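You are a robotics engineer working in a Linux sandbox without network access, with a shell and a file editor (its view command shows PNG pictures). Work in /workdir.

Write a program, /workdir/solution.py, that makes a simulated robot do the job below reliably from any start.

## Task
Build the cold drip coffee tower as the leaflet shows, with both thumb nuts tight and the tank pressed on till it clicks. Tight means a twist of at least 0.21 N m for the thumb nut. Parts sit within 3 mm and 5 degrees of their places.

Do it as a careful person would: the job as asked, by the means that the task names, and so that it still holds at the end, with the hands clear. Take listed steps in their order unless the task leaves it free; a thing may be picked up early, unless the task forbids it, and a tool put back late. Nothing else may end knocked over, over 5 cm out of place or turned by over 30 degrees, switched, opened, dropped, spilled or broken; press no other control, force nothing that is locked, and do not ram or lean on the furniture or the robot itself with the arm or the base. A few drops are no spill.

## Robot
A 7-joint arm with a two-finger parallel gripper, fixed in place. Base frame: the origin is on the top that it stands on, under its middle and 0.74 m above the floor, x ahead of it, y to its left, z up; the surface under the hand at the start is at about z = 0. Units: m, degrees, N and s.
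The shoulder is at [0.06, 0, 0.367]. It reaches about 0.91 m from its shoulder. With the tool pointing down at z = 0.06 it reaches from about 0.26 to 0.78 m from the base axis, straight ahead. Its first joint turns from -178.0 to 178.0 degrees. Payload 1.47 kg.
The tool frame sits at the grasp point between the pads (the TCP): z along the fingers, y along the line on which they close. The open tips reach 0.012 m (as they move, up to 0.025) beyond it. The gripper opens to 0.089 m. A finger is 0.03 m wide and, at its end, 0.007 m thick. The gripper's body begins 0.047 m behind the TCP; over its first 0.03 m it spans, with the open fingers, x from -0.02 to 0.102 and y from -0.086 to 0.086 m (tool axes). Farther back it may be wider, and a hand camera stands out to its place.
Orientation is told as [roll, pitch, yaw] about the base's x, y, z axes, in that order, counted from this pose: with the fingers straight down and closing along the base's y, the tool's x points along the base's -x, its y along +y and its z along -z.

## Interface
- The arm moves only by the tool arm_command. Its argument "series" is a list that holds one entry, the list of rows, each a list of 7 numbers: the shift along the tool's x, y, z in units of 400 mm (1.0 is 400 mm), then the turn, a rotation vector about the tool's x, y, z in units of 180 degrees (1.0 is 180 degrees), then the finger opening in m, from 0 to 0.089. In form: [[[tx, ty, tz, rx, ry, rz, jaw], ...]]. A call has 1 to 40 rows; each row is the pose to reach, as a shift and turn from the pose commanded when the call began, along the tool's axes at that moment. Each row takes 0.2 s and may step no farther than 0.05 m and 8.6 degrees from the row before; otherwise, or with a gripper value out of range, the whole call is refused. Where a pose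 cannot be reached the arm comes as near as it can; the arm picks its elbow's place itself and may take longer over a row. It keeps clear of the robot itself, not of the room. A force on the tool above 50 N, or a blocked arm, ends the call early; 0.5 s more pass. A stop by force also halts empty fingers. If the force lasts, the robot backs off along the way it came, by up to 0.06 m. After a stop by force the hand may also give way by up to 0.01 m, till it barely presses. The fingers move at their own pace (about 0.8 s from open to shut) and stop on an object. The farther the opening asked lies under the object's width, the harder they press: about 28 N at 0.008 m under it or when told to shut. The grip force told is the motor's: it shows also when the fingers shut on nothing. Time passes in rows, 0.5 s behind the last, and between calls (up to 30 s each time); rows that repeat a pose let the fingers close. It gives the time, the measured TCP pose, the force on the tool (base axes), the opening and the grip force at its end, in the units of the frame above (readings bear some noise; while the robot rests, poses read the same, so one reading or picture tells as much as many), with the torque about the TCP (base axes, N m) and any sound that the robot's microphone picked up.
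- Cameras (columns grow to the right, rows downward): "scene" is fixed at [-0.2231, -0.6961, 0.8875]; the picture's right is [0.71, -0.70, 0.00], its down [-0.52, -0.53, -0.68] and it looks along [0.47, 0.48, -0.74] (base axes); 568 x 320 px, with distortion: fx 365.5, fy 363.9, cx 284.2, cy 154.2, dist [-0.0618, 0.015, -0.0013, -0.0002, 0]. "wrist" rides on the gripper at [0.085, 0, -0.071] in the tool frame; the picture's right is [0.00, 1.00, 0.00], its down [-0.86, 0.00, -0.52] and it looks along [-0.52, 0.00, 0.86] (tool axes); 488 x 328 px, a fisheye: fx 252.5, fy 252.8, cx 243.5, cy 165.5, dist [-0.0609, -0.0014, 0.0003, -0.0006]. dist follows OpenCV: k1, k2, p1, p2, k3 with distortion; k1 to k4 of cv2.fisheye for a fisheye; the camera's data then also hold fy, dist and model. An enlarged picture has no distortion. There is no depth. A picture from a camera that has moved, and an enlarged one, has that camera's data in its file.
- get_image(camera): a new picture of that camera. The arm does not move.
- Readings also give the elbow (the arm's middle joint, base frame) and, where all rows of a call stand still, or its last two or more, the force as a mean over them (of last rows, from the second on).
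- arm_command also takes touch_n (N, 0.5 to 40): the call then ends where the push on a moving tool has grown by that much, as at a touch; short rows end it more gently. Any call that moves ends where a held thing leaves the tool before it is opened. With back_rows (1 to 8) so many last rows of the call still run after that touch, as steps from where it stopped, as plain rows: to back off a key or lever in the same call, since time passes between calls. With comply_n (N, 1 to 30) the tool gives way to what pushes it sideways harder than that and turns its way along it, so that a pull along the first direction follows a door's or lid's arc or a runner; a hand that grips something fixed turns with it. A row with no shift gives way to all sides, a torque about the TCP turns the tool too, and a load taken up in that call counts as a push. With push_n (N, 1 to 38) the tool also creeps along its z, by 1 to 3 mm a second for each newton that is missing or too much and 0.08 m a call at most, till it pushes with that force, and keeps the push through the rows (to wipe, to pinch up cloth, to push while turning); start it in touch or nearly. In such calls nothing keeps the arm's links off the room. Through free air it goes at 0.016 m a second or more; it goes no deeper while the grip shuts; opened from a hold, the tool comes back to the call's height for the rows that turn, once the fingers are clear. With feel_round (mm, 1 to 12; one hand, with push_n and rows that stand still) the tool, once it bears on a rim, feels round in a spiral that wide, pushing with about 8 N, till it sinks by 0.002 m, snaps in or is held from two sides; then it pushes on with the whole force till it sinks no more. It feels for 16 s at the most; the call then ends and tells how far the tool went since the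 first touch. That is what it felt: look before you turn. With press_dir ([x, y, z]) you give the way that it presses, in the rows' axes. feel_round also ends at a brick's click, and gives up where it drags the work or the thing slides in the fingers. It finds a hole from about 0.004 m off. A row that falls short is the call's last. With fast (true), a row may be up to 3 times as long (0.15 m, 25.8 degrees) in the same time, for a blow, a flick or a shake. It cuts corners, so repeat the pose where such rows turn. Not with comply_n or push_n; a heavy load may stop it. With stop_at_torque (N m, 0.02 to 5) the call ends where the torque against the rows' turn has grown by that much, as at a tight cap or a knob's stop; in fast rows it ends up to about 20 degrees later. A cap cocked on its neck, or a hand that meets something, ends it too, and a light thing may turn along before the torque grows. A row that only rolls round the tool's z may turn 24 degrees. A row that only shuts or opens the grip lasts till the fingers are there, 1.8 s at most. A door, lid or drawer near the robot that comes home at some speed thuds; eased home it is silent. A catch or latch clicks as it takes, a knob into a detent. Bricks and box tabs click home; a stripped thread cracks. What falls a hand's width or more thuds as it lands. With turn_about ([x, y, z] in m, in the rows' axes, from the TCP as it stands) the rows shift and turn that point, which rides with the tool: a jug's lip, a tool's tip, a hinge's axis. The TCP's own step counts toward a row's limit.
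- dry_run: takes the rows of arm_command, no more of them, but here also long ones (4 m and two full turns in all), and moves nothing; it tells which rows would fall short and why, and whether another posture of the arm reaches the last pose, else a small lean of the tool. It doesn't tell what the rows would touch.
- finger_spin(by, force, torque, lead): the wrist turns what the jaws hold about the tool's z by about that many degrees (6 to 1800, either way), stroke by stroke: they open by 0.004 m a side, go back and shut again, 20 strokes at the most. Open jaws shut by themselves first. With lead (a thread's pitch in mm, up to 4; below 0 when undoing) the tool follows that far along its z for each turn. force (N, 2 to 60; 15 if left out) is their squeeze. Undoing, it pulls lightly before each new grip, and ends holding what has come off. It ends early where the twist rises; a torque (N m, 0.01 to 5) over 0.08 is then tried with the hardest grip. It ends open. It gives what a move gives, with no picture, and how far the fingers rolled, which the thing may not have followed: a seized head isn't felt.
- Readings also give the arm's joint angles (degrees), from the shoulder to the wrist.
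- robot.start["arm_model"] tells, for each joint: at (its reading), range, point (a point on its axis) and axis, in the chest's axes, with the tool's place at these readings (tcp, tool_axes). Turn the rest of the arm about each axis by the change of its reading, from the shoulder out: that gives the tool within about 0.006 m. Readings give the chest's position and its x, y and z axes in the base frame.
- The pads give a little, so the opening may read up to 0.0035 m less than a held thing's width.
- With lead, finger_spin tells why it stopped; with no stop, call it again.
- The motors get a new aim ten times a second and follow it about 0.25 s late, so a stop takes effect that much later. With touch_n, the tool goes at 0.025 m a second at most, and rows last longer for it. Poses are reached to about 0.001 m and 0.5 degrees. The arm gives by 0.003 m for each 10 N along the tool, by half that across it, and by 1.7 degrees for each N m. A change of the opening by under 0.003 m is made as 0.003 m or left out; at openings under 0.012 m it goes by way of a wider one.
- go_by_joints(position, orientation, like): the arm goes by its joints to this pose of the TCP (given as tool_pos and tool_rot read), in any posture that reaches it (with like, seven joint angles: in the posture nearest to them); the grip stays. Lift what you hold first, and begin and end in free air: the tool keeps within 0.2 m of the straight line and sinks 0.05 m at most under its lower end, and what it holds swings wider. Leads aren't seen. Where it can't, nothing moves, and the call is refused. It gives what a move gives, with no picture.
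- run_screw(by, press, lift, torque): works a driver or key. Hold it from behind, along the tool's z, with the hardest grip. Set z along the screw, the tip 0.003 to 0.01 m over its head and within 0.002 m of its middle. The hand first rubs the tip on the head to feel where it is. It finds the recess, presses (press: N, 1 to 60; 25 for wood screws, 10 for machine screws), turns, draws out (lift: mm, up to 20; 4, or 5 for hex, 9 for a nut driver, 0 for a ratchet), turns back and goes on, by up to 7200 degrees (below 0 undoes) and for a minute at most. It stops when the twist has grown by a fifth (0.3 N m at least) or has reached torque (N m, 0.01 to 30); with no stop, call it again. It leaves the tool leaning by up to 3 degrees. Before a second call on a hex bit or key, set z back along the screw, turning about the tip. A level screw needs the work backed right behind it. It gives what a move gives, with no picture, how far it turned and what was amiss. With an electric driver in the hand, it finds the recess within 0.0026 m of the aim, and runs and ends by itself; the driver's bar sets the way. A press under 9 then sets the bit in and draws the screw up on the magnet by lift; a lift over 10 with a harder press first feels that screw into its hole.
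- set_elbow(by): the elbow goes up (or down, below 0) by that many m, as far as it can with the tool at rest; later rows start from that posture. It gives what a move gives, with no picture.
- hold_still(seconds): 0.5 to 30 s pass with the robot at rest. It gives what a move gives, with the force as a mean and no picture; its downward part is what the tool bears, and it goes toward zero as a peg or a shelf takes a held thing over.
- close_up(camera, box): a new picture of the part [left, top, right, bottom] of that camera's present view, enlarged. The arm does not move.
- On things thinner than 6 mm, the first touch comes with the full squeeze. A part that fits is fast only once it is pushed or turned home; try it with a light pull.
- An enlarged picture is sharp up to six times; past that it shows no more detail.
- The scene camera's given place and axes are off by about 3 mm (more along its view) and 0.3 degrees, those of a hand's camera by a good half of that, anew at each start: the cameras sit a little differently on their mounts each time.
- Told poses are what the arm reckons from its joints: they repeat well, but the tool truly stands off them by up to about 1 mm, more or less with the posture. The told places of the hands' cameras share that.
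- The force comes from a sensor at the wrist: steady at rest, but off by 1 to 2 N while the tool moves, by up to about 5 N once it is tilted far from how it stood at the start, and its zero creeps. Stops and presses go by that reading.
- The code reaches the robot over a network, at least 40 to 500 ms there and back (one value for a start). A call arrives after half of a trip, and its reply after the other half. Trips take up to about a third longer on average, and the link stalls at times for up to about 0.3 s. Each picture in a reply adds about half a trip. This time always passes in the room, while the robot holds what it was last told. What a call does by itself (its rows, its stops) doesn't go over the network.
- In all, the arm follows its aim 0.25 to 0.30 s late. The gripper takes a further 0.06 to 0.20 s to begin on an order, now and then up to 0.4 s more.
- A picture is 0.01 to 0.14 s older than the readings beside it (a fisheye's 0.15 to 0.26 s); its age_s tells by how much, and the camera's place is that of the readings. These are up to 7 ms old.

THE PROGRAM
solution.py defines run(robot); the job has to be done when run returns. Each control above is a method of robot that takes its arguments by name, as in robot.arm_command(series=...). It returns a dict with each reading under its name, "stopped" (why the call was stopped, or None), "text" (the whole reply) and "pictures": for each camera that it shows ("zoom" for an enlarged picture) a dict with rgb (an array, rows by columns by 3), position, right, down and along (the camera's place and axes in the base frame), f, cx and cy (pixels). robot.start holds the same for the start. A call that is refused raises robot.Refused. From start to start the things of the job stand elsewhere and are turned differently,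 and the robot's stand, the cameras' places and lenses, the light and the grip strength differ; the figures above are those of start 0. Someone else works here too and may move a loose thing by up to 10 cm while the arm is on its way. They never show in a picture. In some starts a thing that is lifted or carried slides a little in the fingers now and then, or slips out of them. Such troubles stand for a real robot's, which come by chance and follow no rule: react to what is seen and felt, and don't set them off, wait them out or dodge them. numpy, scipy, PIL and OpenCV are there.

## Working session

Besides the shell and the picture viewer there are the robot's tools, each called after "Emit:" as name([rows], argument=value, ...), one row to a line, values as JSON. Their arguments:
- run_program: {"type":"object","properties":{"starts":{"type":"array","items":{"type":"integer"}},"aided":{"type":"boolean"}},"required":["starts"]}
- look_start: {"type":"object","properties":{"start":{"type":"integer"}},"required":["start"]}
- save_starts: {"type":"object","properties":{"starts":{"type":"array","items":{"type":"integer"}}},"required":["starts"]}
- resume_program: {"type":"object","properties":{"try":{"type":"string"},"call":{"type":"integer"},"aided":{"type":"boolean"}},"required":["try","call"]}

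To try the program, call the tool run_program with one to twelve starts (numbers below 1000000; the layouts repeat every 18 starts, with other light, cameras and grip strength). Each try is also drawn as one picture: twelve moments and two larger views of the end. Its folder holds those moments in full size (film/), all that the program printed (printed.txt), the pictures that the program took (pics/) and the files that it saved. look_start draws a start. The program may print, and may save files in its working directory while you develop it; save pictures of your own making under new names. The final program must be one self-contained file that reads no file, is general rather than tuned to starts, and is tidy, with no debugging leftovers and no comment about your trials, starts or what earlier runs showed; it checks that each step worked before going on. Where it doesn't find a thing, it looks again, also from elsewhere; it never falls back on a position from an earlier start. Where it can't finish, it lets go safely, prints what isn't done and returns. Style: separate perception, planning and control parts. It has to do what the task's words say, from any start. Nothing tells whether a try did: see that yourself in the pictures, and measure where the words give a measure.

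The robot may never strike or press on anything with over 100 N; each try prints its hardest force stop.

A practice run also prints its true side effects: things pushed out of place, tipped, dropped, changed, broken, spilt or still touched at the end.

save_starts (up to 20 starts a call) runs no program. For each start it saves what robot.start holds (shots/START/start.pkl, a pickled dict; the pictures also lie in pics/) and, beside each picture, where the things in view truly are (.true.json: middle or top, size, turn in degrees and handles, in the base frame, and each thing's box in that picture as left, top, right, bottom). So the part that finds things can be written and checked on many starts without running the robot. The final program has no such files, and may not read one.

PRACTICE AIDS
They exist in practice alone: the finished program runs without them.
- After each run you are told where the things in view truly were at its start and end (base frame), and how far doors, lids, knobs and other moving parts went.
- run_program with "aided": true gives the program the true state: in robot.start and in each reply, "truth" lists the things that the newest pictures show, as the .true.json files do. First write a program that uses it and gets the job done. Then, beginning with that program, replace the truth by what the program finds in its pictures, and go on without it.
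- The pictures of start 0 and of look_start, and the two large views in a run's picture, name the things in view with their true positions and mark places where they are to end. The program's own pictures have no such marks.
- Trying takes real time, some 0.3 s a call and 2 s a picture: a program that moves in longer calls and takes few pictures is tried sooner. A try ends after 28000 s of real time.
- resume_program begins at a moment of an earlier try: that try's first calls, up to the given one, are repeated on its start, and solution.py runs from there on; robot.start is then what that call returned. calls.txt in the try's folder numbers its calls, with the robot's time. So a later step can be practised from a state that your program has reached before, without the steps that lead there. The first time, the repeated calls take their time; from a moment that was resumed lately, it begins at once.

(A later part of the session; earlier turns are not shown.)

View /workdir/dev/v.png

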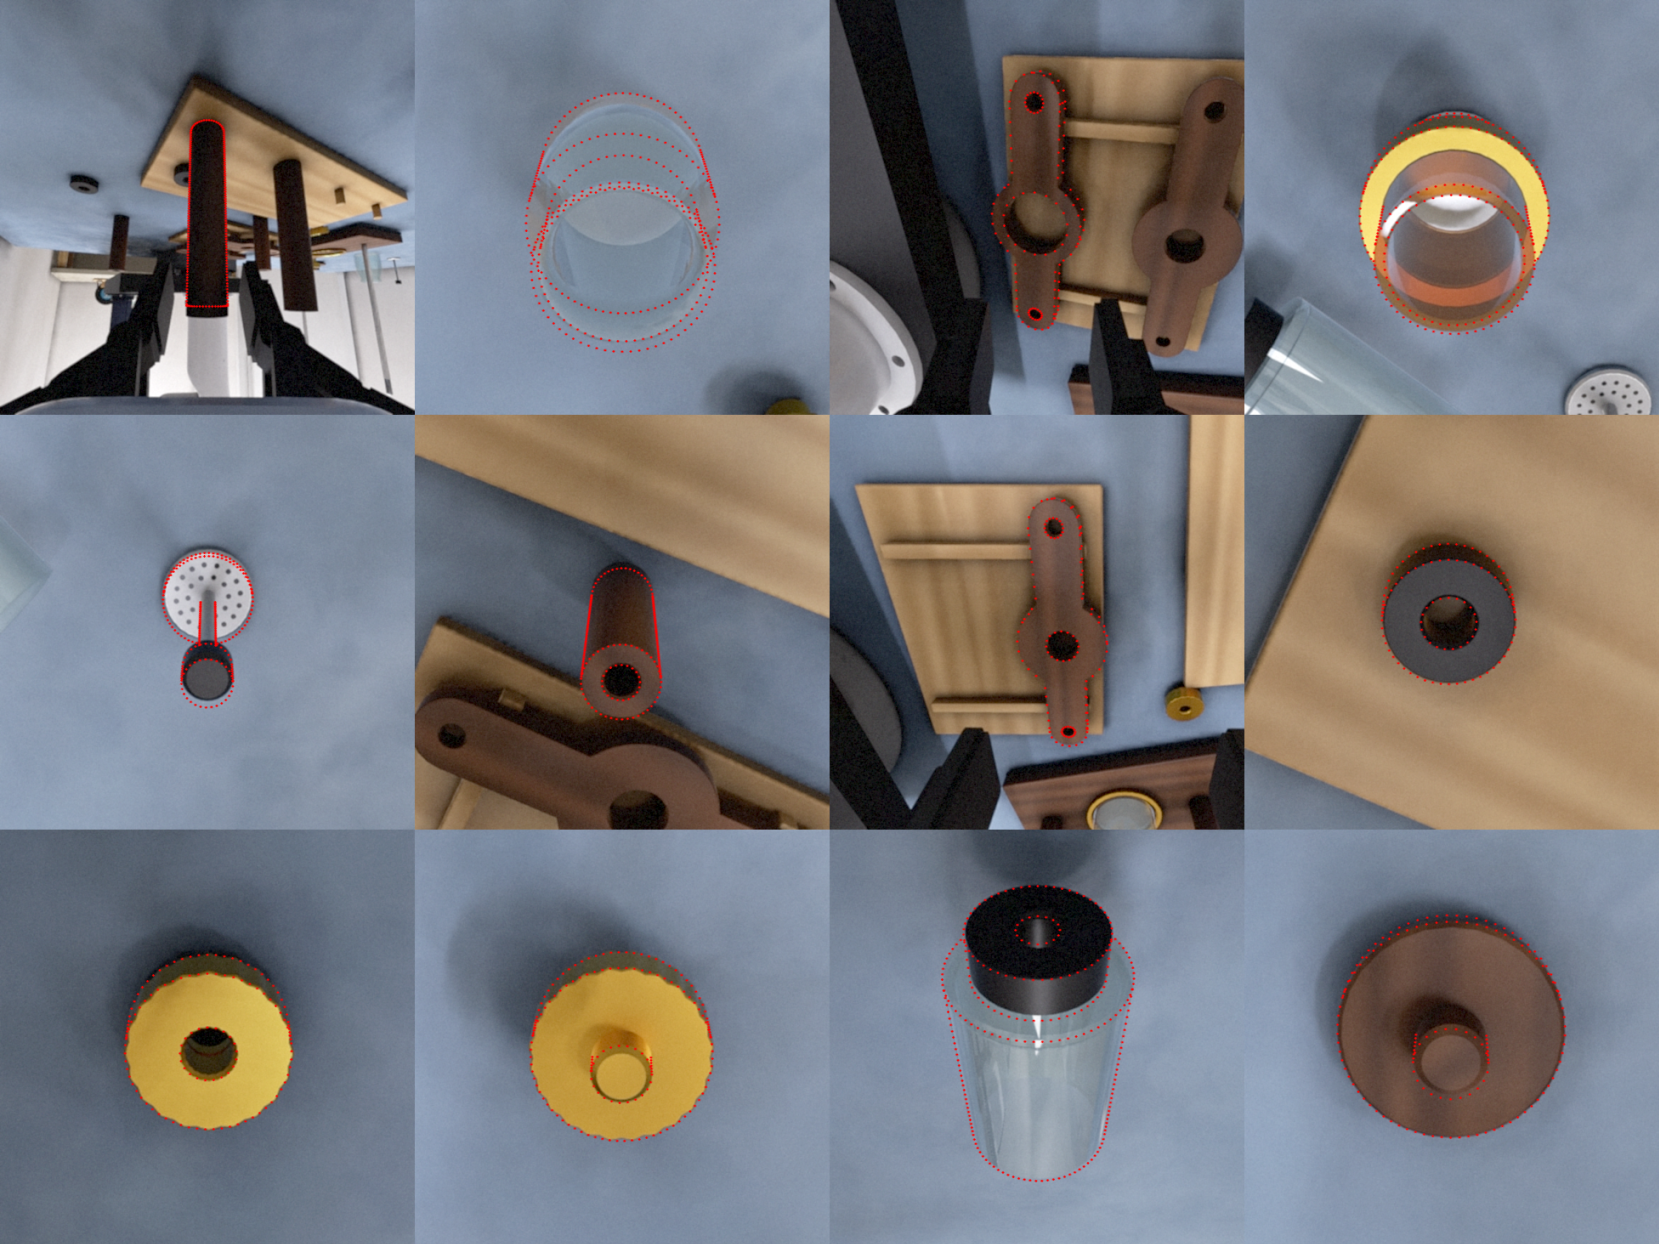

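```bash
cd /workdir; ls; ls src dev runs; wc -l src/*.py dev/*.py
```

```text
dev
pics
runs
shots
solution.py
src
start0
dev:
base0.py
cal0.py
cam0.py
colours.py
env.py
gripview.py
kin0.py
logrobot.py
mont.py
plan_test.py
sheet.py
sheet_scene0.png
sheet_scene1.png
sheet_scene2.png
sheet_wrist0.png
sheet_wrist1.png
sheet_wrist2.png
truth.py
truthworld.py
v.png
v2.png
why.py
x_aided.py
x_survey.py
x_survey2.py

runs:
002_start1
003_start0
004_start6
005_start6
006_start0
007_start18
007_start19
007_start20
008_start19
009_start18
009_start32
010_start18
010_start32
011_start39
011_start53
012_start18
013_start56
013_start58
013_start59
013_start61
013_start62
013_start63
013_start64
013_start66
013_start67
013_start70

src:
00_head.py
10_robot.py
20_parts.py
30_view.py
32_fit.py
35_detect.py
50_plan.py
70_arm.py
  200 src/00_head.py
  138 src/10_robot.py
  164 src/20_parts.py
  121 src/30_view.py
  123 src/32_fit.py
   29 src/35_detect.py
  264 src/50_plan.py
   61 src/70_arm.py
   34 dev/base0.py
   35 dev/cal0.py
   27 dev/cam0.py
    2 dev/colours.py
   26 dev/env.py
   22 dev/gripview.py
   34 dev/kin0.py
   21 dev/logrobot.py
   13 dev/mont.py
   31 dev/plan_test.py
   15 dev/sheet.py
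    9 dev/truth.py
   28 dev/truthworld.py
   15 dev/why.py
   74 dev/x_aided.py
   82 dev/x_survey.py
   44 dev/x_survey2.py
 1612 total
```

```bash
cd /workdir; cat src/00_head.py src/10_robot.py
```

```text
"""Builds the cold drip coffee tower with a 7-joint arm and a wrist camera.

The file has five parts: geometry, the parts' models, perception, planning and control.
The job itself, in the leaflet's order, stands at the end. Units are m, N and degrees.
"""
from dataclasses import dataclass, field
from functools import cached_property, lru_cache
import heapq
import itertools

import cv2
import numpy as np
from scipy import ndimage
from scipy.optimize import least_squares
from scipy.spatial import ConvexHull
from scipy.spatial.transform import Rotation


class Trouble(Exception):
    """A step did not work out; the message says how."""


# ======================================================================================
# Geometry: poses are 4 x 4 matrices
# ======================================================================================

X, Y, Z = np.eye(3)
TOOL_DOWN = np.diag([-1.0, 1.0, -1.0])


def unit(v):
    return v / np.maximum(np.linalg.norm(v, axis=-1, keepdims=True), 1e-12)


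def turn(axis, degrees):
    return Rotation.from_rotvec(np.asarray(axis, float) * degrees, degrees=True).as_matrix()


def pose(position=(0, 0, 0), axes=np.eye(3)):
    T = np.eye(4)
    T[:3, :3], T[:3, 3] = axes, position
    return T


def inverse(T):
    return pose(-T[:3, :3].T @ T[:3, 3], T[:3, :3].T)


def apply(T, points):
    return np.asarray(points) @ T[:3, :3].T + T[:3, 3]


def shifted(T, by):
    return pose(T[:3, 3] + by, T[:3, :3])


def heading(degrees):
    return np.array([np.cos(np.radians(degrees)), np.sin(np.radians(degrees)), 0.0])


def bearing(v):
    return np.degrees(np.arctan2(v[1], v[0]))


def wrap(degrees, period=360.0):
    return (degrees + period / 2) % period - period / 2


def angle_between(a, b):
    return np.degrees(np.arccos(np.clip(unit(a) @ unit(b), -1, 1)))


def turn_between(a, b):
    """The smallest rotation that takes direction a to direction b."""
    axis = np.cross(a, b)
    return turn(unit(axis) if np.linalg.norm(axis) > 1e-9 else X, angle_between(a, b))


def tool_axes(yaw, pitch=0.0, roll=0.0):
    """The tool's axes; a positive pitch raises the camera's side of the hand."""
    return turn(Z, yaw) @ turn(Y, pitch) @ turn(X, roll) @ TOOL_DOWN


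def between(A, B, share):
    spin = Rotation.from_matrix(A[:3, :3].T @ B[:3, :3]).as_rotvec()
    return pose(A[:3, 3] + share * (B[:3, 3] - A[:3, 3]),
                A[:3, :3] @ Rotation.from_rotvec(share * spin).as_matrix())


def gap(A, B):
    """Distance and angle between two poses."""
    spin = Rotation.from_matrix(A[:3, :3].T @ B[:3, :3]).magnitude()
    return np.linalg.norm(A[:3, 3] - B[:3, 3]), np.degrees(spin)


@dataclass
class Solid:
    """A box (three half sizes) or a cylinder along z (radius and half length)."""
    at: np.ndarray
    half: tuple
    material: str = None

    @property
    def top(self):
        up = np.abs(self.at[2, :3])
        return self.at[2, 3] + (up if len(self.half) == 3 else np.array([np.hypot(*up[:2]), up[2]])) @ self.half

    def distance(self, points):
        p = (points - self.at[:3, 3]) @ self.at[:3, :3]
        if len(self.half) == 2:
            p = np.stack([np.hypot(p[..., 0], p[..., 1]), p[..., 2]], -1)
        d = np.abs(p) - self.half
        return np.linalg.norm(np.maximum(d, 0), axis=-1) + np.minimum(d.max(-1), 0)

    def skin(self, step):
        """Points on the surface, about step apart."""
        def spread(half):
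            return np.linspace(-half, half, int(np.ceil(2 * half / step)) + 1)
        if len(self.half) == 2:
            radius, half = self.half
            around = np.linspace(0, 2 * np.pi, max(8, int(2 * np.pi * radius / step)), endpoint=False)
            rings = [(radius, z) for z in spread(half)] + [(radius / 2, -half), (radius / 2, half)]
            points = np.array([(r * np.cos(a), r * np.sin(a), z) for r, z in rings for a in around])
        else:
            points = np.array(list(itertools.product(*map(spread, self.half))))
            points = points[(np.abs(points) >= np.array(self.half) - 1e-9).any(1)]
        return apply(self.at, points)

    def moved(self, T):
        return Solid(T @ self.at, self.half, self.material)

    def grown(self, sideways, endways):
        by = np.r_[np.full(len(self.half) - 1, sideways), endways]
        return Solid(self.at, tuple(np.maximum(self.half + by, 1e-4)), self.material)

    def entry(self, eye, points):
        """Where the rays from eye through the points enter, in shares of the way to each; inf if they miss."""
        start = (eye - self.at[:3, 3]) @ self.at[:3, :3]
        ways = (points - eye) @ self.at[:3, :3] + 1e-12
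        flat = slice(2 if len(self.half) == 2 else 0, 3)
        half = np.array(self.half[-1:] if len(self.half) == 2 else self.half)
        ends = (np.stack([-half, half])[:, None] - start[flat]) / ways[:, flat]
        near, far = ends.min(0).max(1), ends.max(0).min(1)
        if len(self.half) == 2:
            a, b = (ways[:, :2] ** 2).sum(1), ways[:, :2] @ start[:2]
            spread = b * b - a * (start[:2] @ start[:2] - self.half[0] ** 2)
            root = np.sqrt(np.maximum(spread, 0))
            near, far = np.maximum(near, (-b - root) / a), np.minimum(far, np.where(spread > 0, (root - b) / a, -1))
        return np.where((near < far) & (far > 0), near, np.inf)

    def edges(self, eye, step):
        """The edges seen from eye: points, their tangents, and whether each lies on the outline."""
        eye = (eye - self.at[:3, 3]) @ self.at[:3, :3]
        found = []

        def straight(middle, axis, half, outline):
            count = max(1, int(2 * half / step))
            points = middle + np.outer((np.arange(count) + 0.5) * 2 / count - 1, axis) * half
            found.append((points, np.tile(axis, (count, 1)), np.full(count, outline)))

        if len(self.half) == 2:
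            radius, half = self.half
            out = np.array([heading(a) for a in np.linspace(0, 360, max(16, int(6.3 * radius / step)), False)])
            for end in (-1, 1):
                face, side = end * eye[2] > half, out @ eye > radius
                seen = face | side
                found.append(((out * radius + Z * end * half)[seen], np.cross(Z, out[seen]), (face != side)[seen]))
            if np.hypot(*eye[:2]) > 1.05 * radius and self.material != "hole":
                aside = np.degrees(np.arccos(radius / np.hypot(*eye[:2])))
                for side in (-1, 1):
                    straight(heading(bearing(eye) + side * aside) * radius, Z, half, True)
            if self.material == "hole":
                found = [found[int(eye[2] > 0)]]
        else:
            for k, signs in itertools.product(range(3), itertools.product((-1, 1), repeat=2)):
                side = np.insert(signs, k, 0)
                facing = (side * eye > self.half).sum()
                if facing:
                    straight(side * self.half, np.eye(3)[k], self.half[k], facing == 1)
        points, tangents, outline = map(np.concatenate, zip(*found or [(np.zeros((0, 3)),) * 2 + (np.zeros(0, bool),)]))
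        return apply(self.at, points), tangents @ self.at[:3, :3].T, outline


def box(x, y, z, material=None):
    low, high = np.sort(np.array([x, y, z], float), axis=1).T
    return Solid(pose((low + high) / 2), tuple((high - low) / 2), material)


def cylinder(radius, z, x=0.0, y=0.0, material=None):
    return Solid(pose((x, y, (z[0] + z[1]) / 2)), (radius, abs(z[1] - z[0]) / 2), material)


def bar(start, end, half_width, half_thickness):
    """A box from start to end; its width lies as near to the x axis as it can."""
    start, end = np.array(start, float), np.array(end, float)
    along = unit(end - start)
    across = unit(X - along * along[0])
    return Solid(pose((start + end) / 2, np.column_stack([across, np.cross(along, across), along])),
                 (half_width, half_thickness, np.linalg.norm(end - start) / 2))


# ======================================================================================
# Models: the robot
# ======================================================================================

OPEN = 0.089
SHOULDER = np.array([0.06, 0.0, 0.367])
CAMERA = pose((0.085, 0.0, -0.071), np.column_stack([Y, (-0.8566, 0, -0.5159), (-0.5159, 0, 0.8566)]))
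CAMERA_TILT = 31.06
STAND = [box((-0.135, 0.135), (-0.135, 0.215), (0.068, 0.1)), cylinder(0.125, (0.0, 0.07)),
         cylinder(0.064, (0.1, 0.3), 0.06)]
POLE = [cylinder(0.032, (0.1, 1.0), -0.095, 0.175), box((-0.15, 0.02), (0.1, 0.25), (0.78, 1.0))]


def finger_reach(opening):
    """How far the finger tips stand beyond the TCP; they advance as the hand shuts."""
    return np.sqrt(0.0547 ** 2 - (0.035 - (OPEN - opening) / 2) ** 2) - 0.030


def finger_solids(opening):
    tip, face = finger_reach(opening), opening / 2
    knuckle = np.interp(opening, (0, 0.021, 0.056, OPEN), (0.054, 0.062, 0.075, 0.087))
    rise = np.interp(opening, (0, 0.021, 0.056, OPEN), (-0.040, -0.045, -0.055, -0.069))
    solids = []
    for side in (-1, 1):
        joint = (0, side * (face + 0.011), tip - 0.046)
        elbow = (0, side * (knuckle - 0.006), rise)
        solids += [box((-0.0155, 0.0155), (side * face, side * (face + 0.007)), (tip - 0.040, tip)),
                   box((-0.009, 0.009), (side * face, side * (face + 0.0135)), (tip - 0.040, tip - 0.009)),
                   bar(joint, (0, side * 0.02, -0.064), 0.013, 0.006),
                   bar(joint, elbow, 0.007, 0.008), bar(elbow, (0, side * 0.04, -0.085), 0.007, 0.007)]
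    return solids


def palm_solids():
    return [box((-0.023, 0.031), (-0.051, 0.051), (-0.075, -0.047)),
            box((-0.031, 0.035), (-0.051, 0.051), (-0.112, -0.075)),
            box((-0.037, 0.037), (-0.048, 0.048), (-0.152, -0.112)),
            box((-0.057, -0.03), (-0.016, 0.016), (-0.121, -0.082)),
            Solid(pose((0.095, 0, -0.084), turn(Y, -CAMERA_TILT)), (0.0125, 0.013, 0.0125)),
            Solid(pose((0.06, 0, -0.106), turn(Y, -CAMERA_TILT)), (0.031, 0.005, 0.005)),
            box((-0.011, 0.011), (-0.053, -0.03), (-0.176, -0.154)), cylinder(0.041, (-0.24, -0.15))]


@lru_cache(maxsize=None)
def finger_points(opening):
    return np.vstack([s.skin(0.005) for s in finger_solids(opening)])


@lru_cache(maxsize=None)
def palm_points():
    return np.vstack([s.skin(0.008) for s in palm_solids()])


def hand_points(opening):
    """Points on the hand's surface, in the tool's frame."""
    return np.vstack([finger_points(round(opening, 3)), palm_points()])


class Kinematics:
    """The arm's joints and links, from the model that the robot tells."""

    # Balls round the links: the joint that carries them, their place in the straight arm, their radius.
    BALLS = [(1, (0.06, 0.105, 0.367), 0.07), (1, (0.06, 0.1, 0.45), 0.065), (1, (0.06, 0.04, 0.51), 0.06),
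             (1, (0.06, 0.0, 0.56), 0.056), (2, (0.085, 0.0, 0.62), 0.056), (2, (0.112, -0.015, 0.66), 0.06),
             (3, (0.112, -0.095, 0.66), 0.062), (3, (0.075, -0.09, 0.71), 0.055), (3, (0.04, -0.055, 0.755), 0.054),
             (3, (0.035, 0.0, 0.78), 0.056), (3, (0.035, 0.0, 0.825), 0.052), (4, (0.035, -0.005, 0.87), 0.052),
             (4, (0.035, -0.04, 0.91), 0.046), (4, (0.035, -0.07, 0.955), 0.042), (4, (0.035, -0.07, 1.0), 0.046),
             (5, (0.035, -0.015, 1.003), 0.048), (5, (0.035, 0.025, 1.003), 0.048), (5, (0.0, 0.0, 1.025), 0.048),
             (5, (-0.041, 0.0, 1.005), 0.046)]

    def __init__(self, start):
        model = start["arm_model"]
        chest = pose(start["chest position"], np.array(start["chest axes"]).T)
        self.range = np.array(model["range"], float) + (4, -4)
        self.range[3:] = (38, self.range[3, 1] + 2.5), (-115, 115), (-35, self.range[5, 1]), (-160, 160)
        self.axes = unit(np.array(model["axis"]) @ chest[:3, :3].T)
        self.points = apply(chest, model["point"])
        self.tool = chest @ pose(model["tcp"], Rotation.from_matrix(np.array(model["tool_axes"]).T).as_matrix())
        _, self.axes, self.points, self.tool = self._chain(-np.array(model["at"]))

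    def _chain(self, joints):
        spins = Rotation.from_rotvec(self.axes * np.radians(joints)[:, None]).as_matrix()
        links = np.tile(np.eye(4), (7, 1, 1))
        links[:, :3, :3] = spins
        links[:, :3, 3] = self.points - np.einsum("nij,nj->ni", spins, self.points)
        for k in range(1, 7):
            links[k] = links[k - 1] @ links[k]
        axes = np.einsum("nij,nj->ni", links[:, :3, :3], self.axes)
        points = np.einsum("nij,nj->ni", links[:, :3, :3], self.points) + links[:, :3, 3]
        return links, axes, points, links[6] @ self.tool

    def forward(self, joints):
        return self._chain(np.asarray(joints, float))[3]

    def balls(self, joints):
        links = self._chain(np.asarray(joints, float))[0]
        return (np.array([apply(links[k], place) for k, place, _ in self.BALLS]),
                np.array([radius for *_, radius in self.BALLS]))

    def _rates(self, joints):
        _, axes, points, tool = self._chain(joints)
        return tool, np.vstack([np.cross(axes, tool[:3, 3] - points).T, 0.3 * axes.T])

    def solve(self, target, guess, free=np.ones(7)):
        """Joint angles near guess that reach target with the free joints; None if it is out of reach."""
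        joints = np.array(guess, float)
        for _ in range(25):
            tool, J = self._rates(joints)
            spin = Rotation.from_matrix(target[:3, :3] @ tool[:3, :3].T).as_rotvec()
            error = np.r_[target[:3, 3] - tool[:3, 3], 0.3 * spin]
            if np.linalg.norm(error) < 1e-4:
                return joints
            J = J * free
            step = np.degrees(J.T @ np.linalg.solve(J @ J.T + 2e-5 * np.eye(6), error))
            joints += step * min(1, 25 / np.abs(step).max())
        return None

    def allows(self, joints):
        return joints is not None and ((joints >= self.range[:, 0]) & (joints <= self.range[:, 1])).all()

    def postures(self, target):
        """Elbow-up joint angles for a pose: first with the arm in one plane, then with the elbow swung aside."""
        wrist = target[:3, 3] - 0.25 * target[:3, 2] - SHOULDER
        azimuth, span = bearing(wrist), np.linalg.norm(wrist)
        bend = np.interp(span, (0.2, 0.45, 0.6, 0.72), (175, 135, 100, 50))
        lean = np.interp(span, (0.2, 0.45, 0.72), (-35, 0, 55))
        spin = wrap(180 + azimuth - bearing(target[:3, 1]) + 90)
        joints = self.solve(target, (azimuth, lean, 0, bend, 0, 180 - bend - lean, spin), np.arange(7) != 2)
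        queue = [] if joints is None else [(joints, np.eye(7)[2] * (1, -1)[side], 0) for side in (0, 1)]
        for count, (joints, swing, steps) in enumerate(queue):
            if count and self.allows(wrap(joints)):
                yield wrap(joints)
            idle = np.linalg.svd(self._rates(joints)[1])[2][-1]
            idle *= np.sign(idle @ swing)
            further = self.solve(target, joints + 22 * idle) if steps < 7 else None
            if further is not None:
                queue.append((further, idle, steps + 1))
```

```bash
cd /workdir; cat src/20_parts.py
```

```text
# ======================================================================================
# Models: the parts. Each part's frame sits in the middle of its foot, with z up as built in.
# ======================================================================================

PLATE_TOP, ROD_X, ROD_TOP = 0.022, 0.07, 0.243


@dataclass(frozen=True, eq=False)
class Hold:
    """A way to hold a part: the tool's pose in the part's frame, and the part's width between the pads."""
    width: float
    tool: np.ndarray


def tip_hold(width, level, pitch=0.0):
    """The pads reach down to level; pitched, they hold near their low corner."""
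    aside = 0.007 * np.clip(pitch / 20, -1, 1)
    rise = (0.0155 - abs(aside)) * abs(np.sin(np.radians(pitch)))
    axes = tool_axes(0, pitch)
    return Hold(width, pose(Z * (level + rise) - axes @ (-aside, 0, finger_reach(width)), axes))


def mid_hold(width, level, pitch):
    """The middle of the pads lies on the part's axis at level."""
    return Hold(width, pose(Z * level, tool_axes(0, pitch)))


def rim_hold(width, radius, yaw):
    """The pads hold a shelf's ring down to its underside, radius away from its middle."""
    return Hold(width, pose(heading(yaw + 90) * radius + Z * (finger_reach(width) - 0.002), tool_axes(yaw)))


@dataclass(eq=False)
class Kind:
    """Fitting holds serve to build the part in; fetching holds only to bring it to a better place.

    Marks are holes and rims that show in pictures but take up no room of their own."""
    name: str
    solids: list
    marks: list = ()
    fitting: list = ()
    fetching: list = ()
    round: bool = True
    reversible: bool = False

    @cached_property
    def height(self):
        return max(s.top for s in self.solids)

    @cached_property
    def radius(self):
        return max(np.hypot(*s.skin(0.05)[:, :2].T).max() for s in self.solids)

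    @cached_property
    def stances(self):
        """The poses in which it can rest on a level top, with its middle over the origin; upright first."""
        stances = [np.eye(4)]
        if self.round:
            corners = np.array([(side * s.half[0], s.at[2, 3] + end * s.half[1] - self.height / 2)
                                for s in self.solids for side in (-1, 1) for end in (-1, 1)])
            hull = ConvexHull(corners)
            for (a, b), (out, up, offset) in zip(corners[hull.simplices], hull.equations):
                steady = a @ (b - a) < 0 < b @ (b - a) and np.linalg.norm(b - a) > 0.6 * -offset
                if steady and out > -0.01 and up > -0.99 and not (self.reversible and up > 0.99):
                    axes = turn(Y, np.degrees(np.arctan2(out, -up)))
                    stances.append(pose(-offset * Z - axes[:, 2] * self.height / 2, axes))
        return stances


def stack(*steps):
    """Cylinders on top of each other, each given by its radius, the level of its top and its material."""
    levels = [0.0] + [step[1] for step in steps]
    return [cylinder(radius, levels[k:k + 2], material=material) for k, (radius, _, material) in enumerate(steps)]


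def hole(radius, z, x=0.0):
    return cylinder(radius, z, x, material="hole")


def upright(width, level):
    return [tip_hold(width, level, pitch) for pitch in (0, -12, 12, -22, 22)]


def leaning(width, level):
    return [tip_hold(width, level, pitch) for pitch in (-12, 12, -22, 22, -32, 32)]


def crosswise(width, level):
    return [mid_hold(width, level, pitch) for pitch in (-45, -35, 55, 65, 75)]


def shelf(name, bore, fitting):
    thick = (0, 0.01)
    solids = [box((-ROD_X, ROD_X), (-0.014, 0.014), thick, "walnut"), cylinder(0.029, thick, material="walnut")]
    return Kind(name, solids + [cylinder(0.014, thick, x, material="walnut") for x in (-ROD_X, ROD_X)],
                [hole(bore, thick), hole(0.005, thick, -ROD_X), hole(0.005, thick, ROD_X)], fitting,
                round=False, reversible=True)


def sleeve(name, length, fitting, fetching):
    return Kind(name, stack((0.0105, length, "walnut")), [hole(0.005, (0, length))], fitting, fetching, reversible=True)


LEAFLET = Kind("leaflet", [Solid(pose((0, -0.0215, 0.131), turn(X, -30)), (0.21, 0.001, 0.15), "paper"),
                           box((-0.2, 0.2), (0, 0.096), (0, 0.16))], round=False)
PEG_BOARD = Kind("peg board", [box((-0.125, 0.125), (-0.055, 0.055), (0, 0.01), "beech")], round=False, reversible=True)
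RACK = Kind("shelf rest", [box((-0.09, 0.09), (-0.075, 0.075), (0, 0.008), "beech")], round=False, reversible=True)
BASE = Kind("base", [box((-0.1, 0.1), (-0.056, 0.056), (0, PLATE_TOP), "walnut")]
            + [cylinder(0.004, (PLATE_TOP, ROD_TOP - 0.001), x) for x in (-ROD_X, ROD_X)],
            [hole(0.033, (PLATE_TOP, 0.028)), hole(0.03, (PLATE_TOP, 0.028))]
            + [hole(0.003, (0.1, ROD_TOP), x) for x in (-ROD_X, ROD_X)], round=False, reversible=True)
LONG_SLEEVE = sleeve("long sleeve", 0.105, [mid_hold(0.021, 0.085, -45), mid_hold(0.021, 0.085, -55)],
                     [tip_hold(0.021, 0.075)] + crosswise(0.021, 0.075))
SHORT_SLEEVE = sleeve("short sleeve", 0.075, [tip_hold(0.021, 0.052), mid_hold(0.021, 0.06, -45)],
                      leaning(0.021, 0.045) + crosswise(0.021, 0.055))
WIDE_SHELF = shelf("wide-hole shelf", 0.021, [rim_hold(0.015, 0.0215, 0), rim_hold(0.015, -0.0215, 0)])
SMALL_SHELF = shelf("small-hole shelf", 0.0105, [rim_hold(0.058, 0, yaw) for yaw in (0, 15, -15)])
CARAFE = Kind("carafe", stack((0.028, 0.046, "glass"), (0.022, 0.072, "glass"), (0.0235, 0.075, "glass")), [],
              upright(0.056, 0.03), leaning(0.056, 0.03) + crosswise(0.056, 0.035))
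CUP = Kind("grounds cup", stack((0.0195, 0.028, "amber"), (0.0255, 0.038, "amber"), (0.0195, 0.066, "amber")),
           [hole(0.017, (0, 0.066))], upright(0.039, 0.041), leaning(0.039, 0.04) + crosswise(0.051, 0.035))
FILTER = Kind("stem filter", stack((0.0155, 0.004, "white"), (0.0025, 0.064, None), (0.007, 0.076, "black")), [],
              upright(0.014, 0.0645), leaning(0.014, 0.06) + crosswise(0.014, 0.069))
COLLAR = Kind("collar", stack((0.012, 0.008, "black")), [hole(0.005, (0, 0.008))],
              upright(0.024, 0.0015), leaning(0.024, 0.001), reversible=True)
NUT = Kind("thumb nut", stack((0.008, 0.005, "brass"), (0.0147, 0.015, "brass")), [hole(0.005, (0, 0.015))],
           [tip_hold(0.03, 0.004)], leaning(0.03, 0.003))
VALVE = Kind("drip valve", stack((0.01, 0.02, "brass"), (0.0177, 0.031, "brass"), (0.0057, 0.04, "brass")), [],
             upright(0.036, 0.0215), leaning(0.036, 0.015) + crosswise(0.036, 0.025))
TANK = Kind("tank", stack((0.02, 0.012, "black"), (0.028, 0.08, "glass")), [hole(0.006, (0, 0.012))],
            upright(0.056, 0.04)[:3], leaning(0.056, 0.04) + crosswise(0.056, 0.05))
LID = Kind("lid", stack((0.024, 0.005, "walnut"), (0.029, 0.011, "walnut"), (0.009, 0.029, "walnut")), [],
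           upright(0.018, 0.013), leaning(0.018, 0.0125))


@dataclass(eq=False)
class Thing:
    kind: Kind
    at: np.ndarray

    @property
    def solids(self):
        return [s.moved(self.at) for s in self.kind.solids]

    @property
    def middle(self):
        return apply(self.at, Z * self.kind.height / 2)


@dataclass
class World:
    """What is known of the room. Boards are low enough to carry parts; fixtures are the walls and the leaflet."""
    table: Solid
    fixtures: list
    boards: list = field(default_factory=list)
    base: Thing = None
    loose: list = field(default_factory=list)
    built: list = field(default_factory=list)

    def solids(self, without=None):
        things = [t for t in [self.base] + self.loose + self.built if t is not None and t is not without]
        return self.fixtures + [s for thing in things for s in thing.solids]
```

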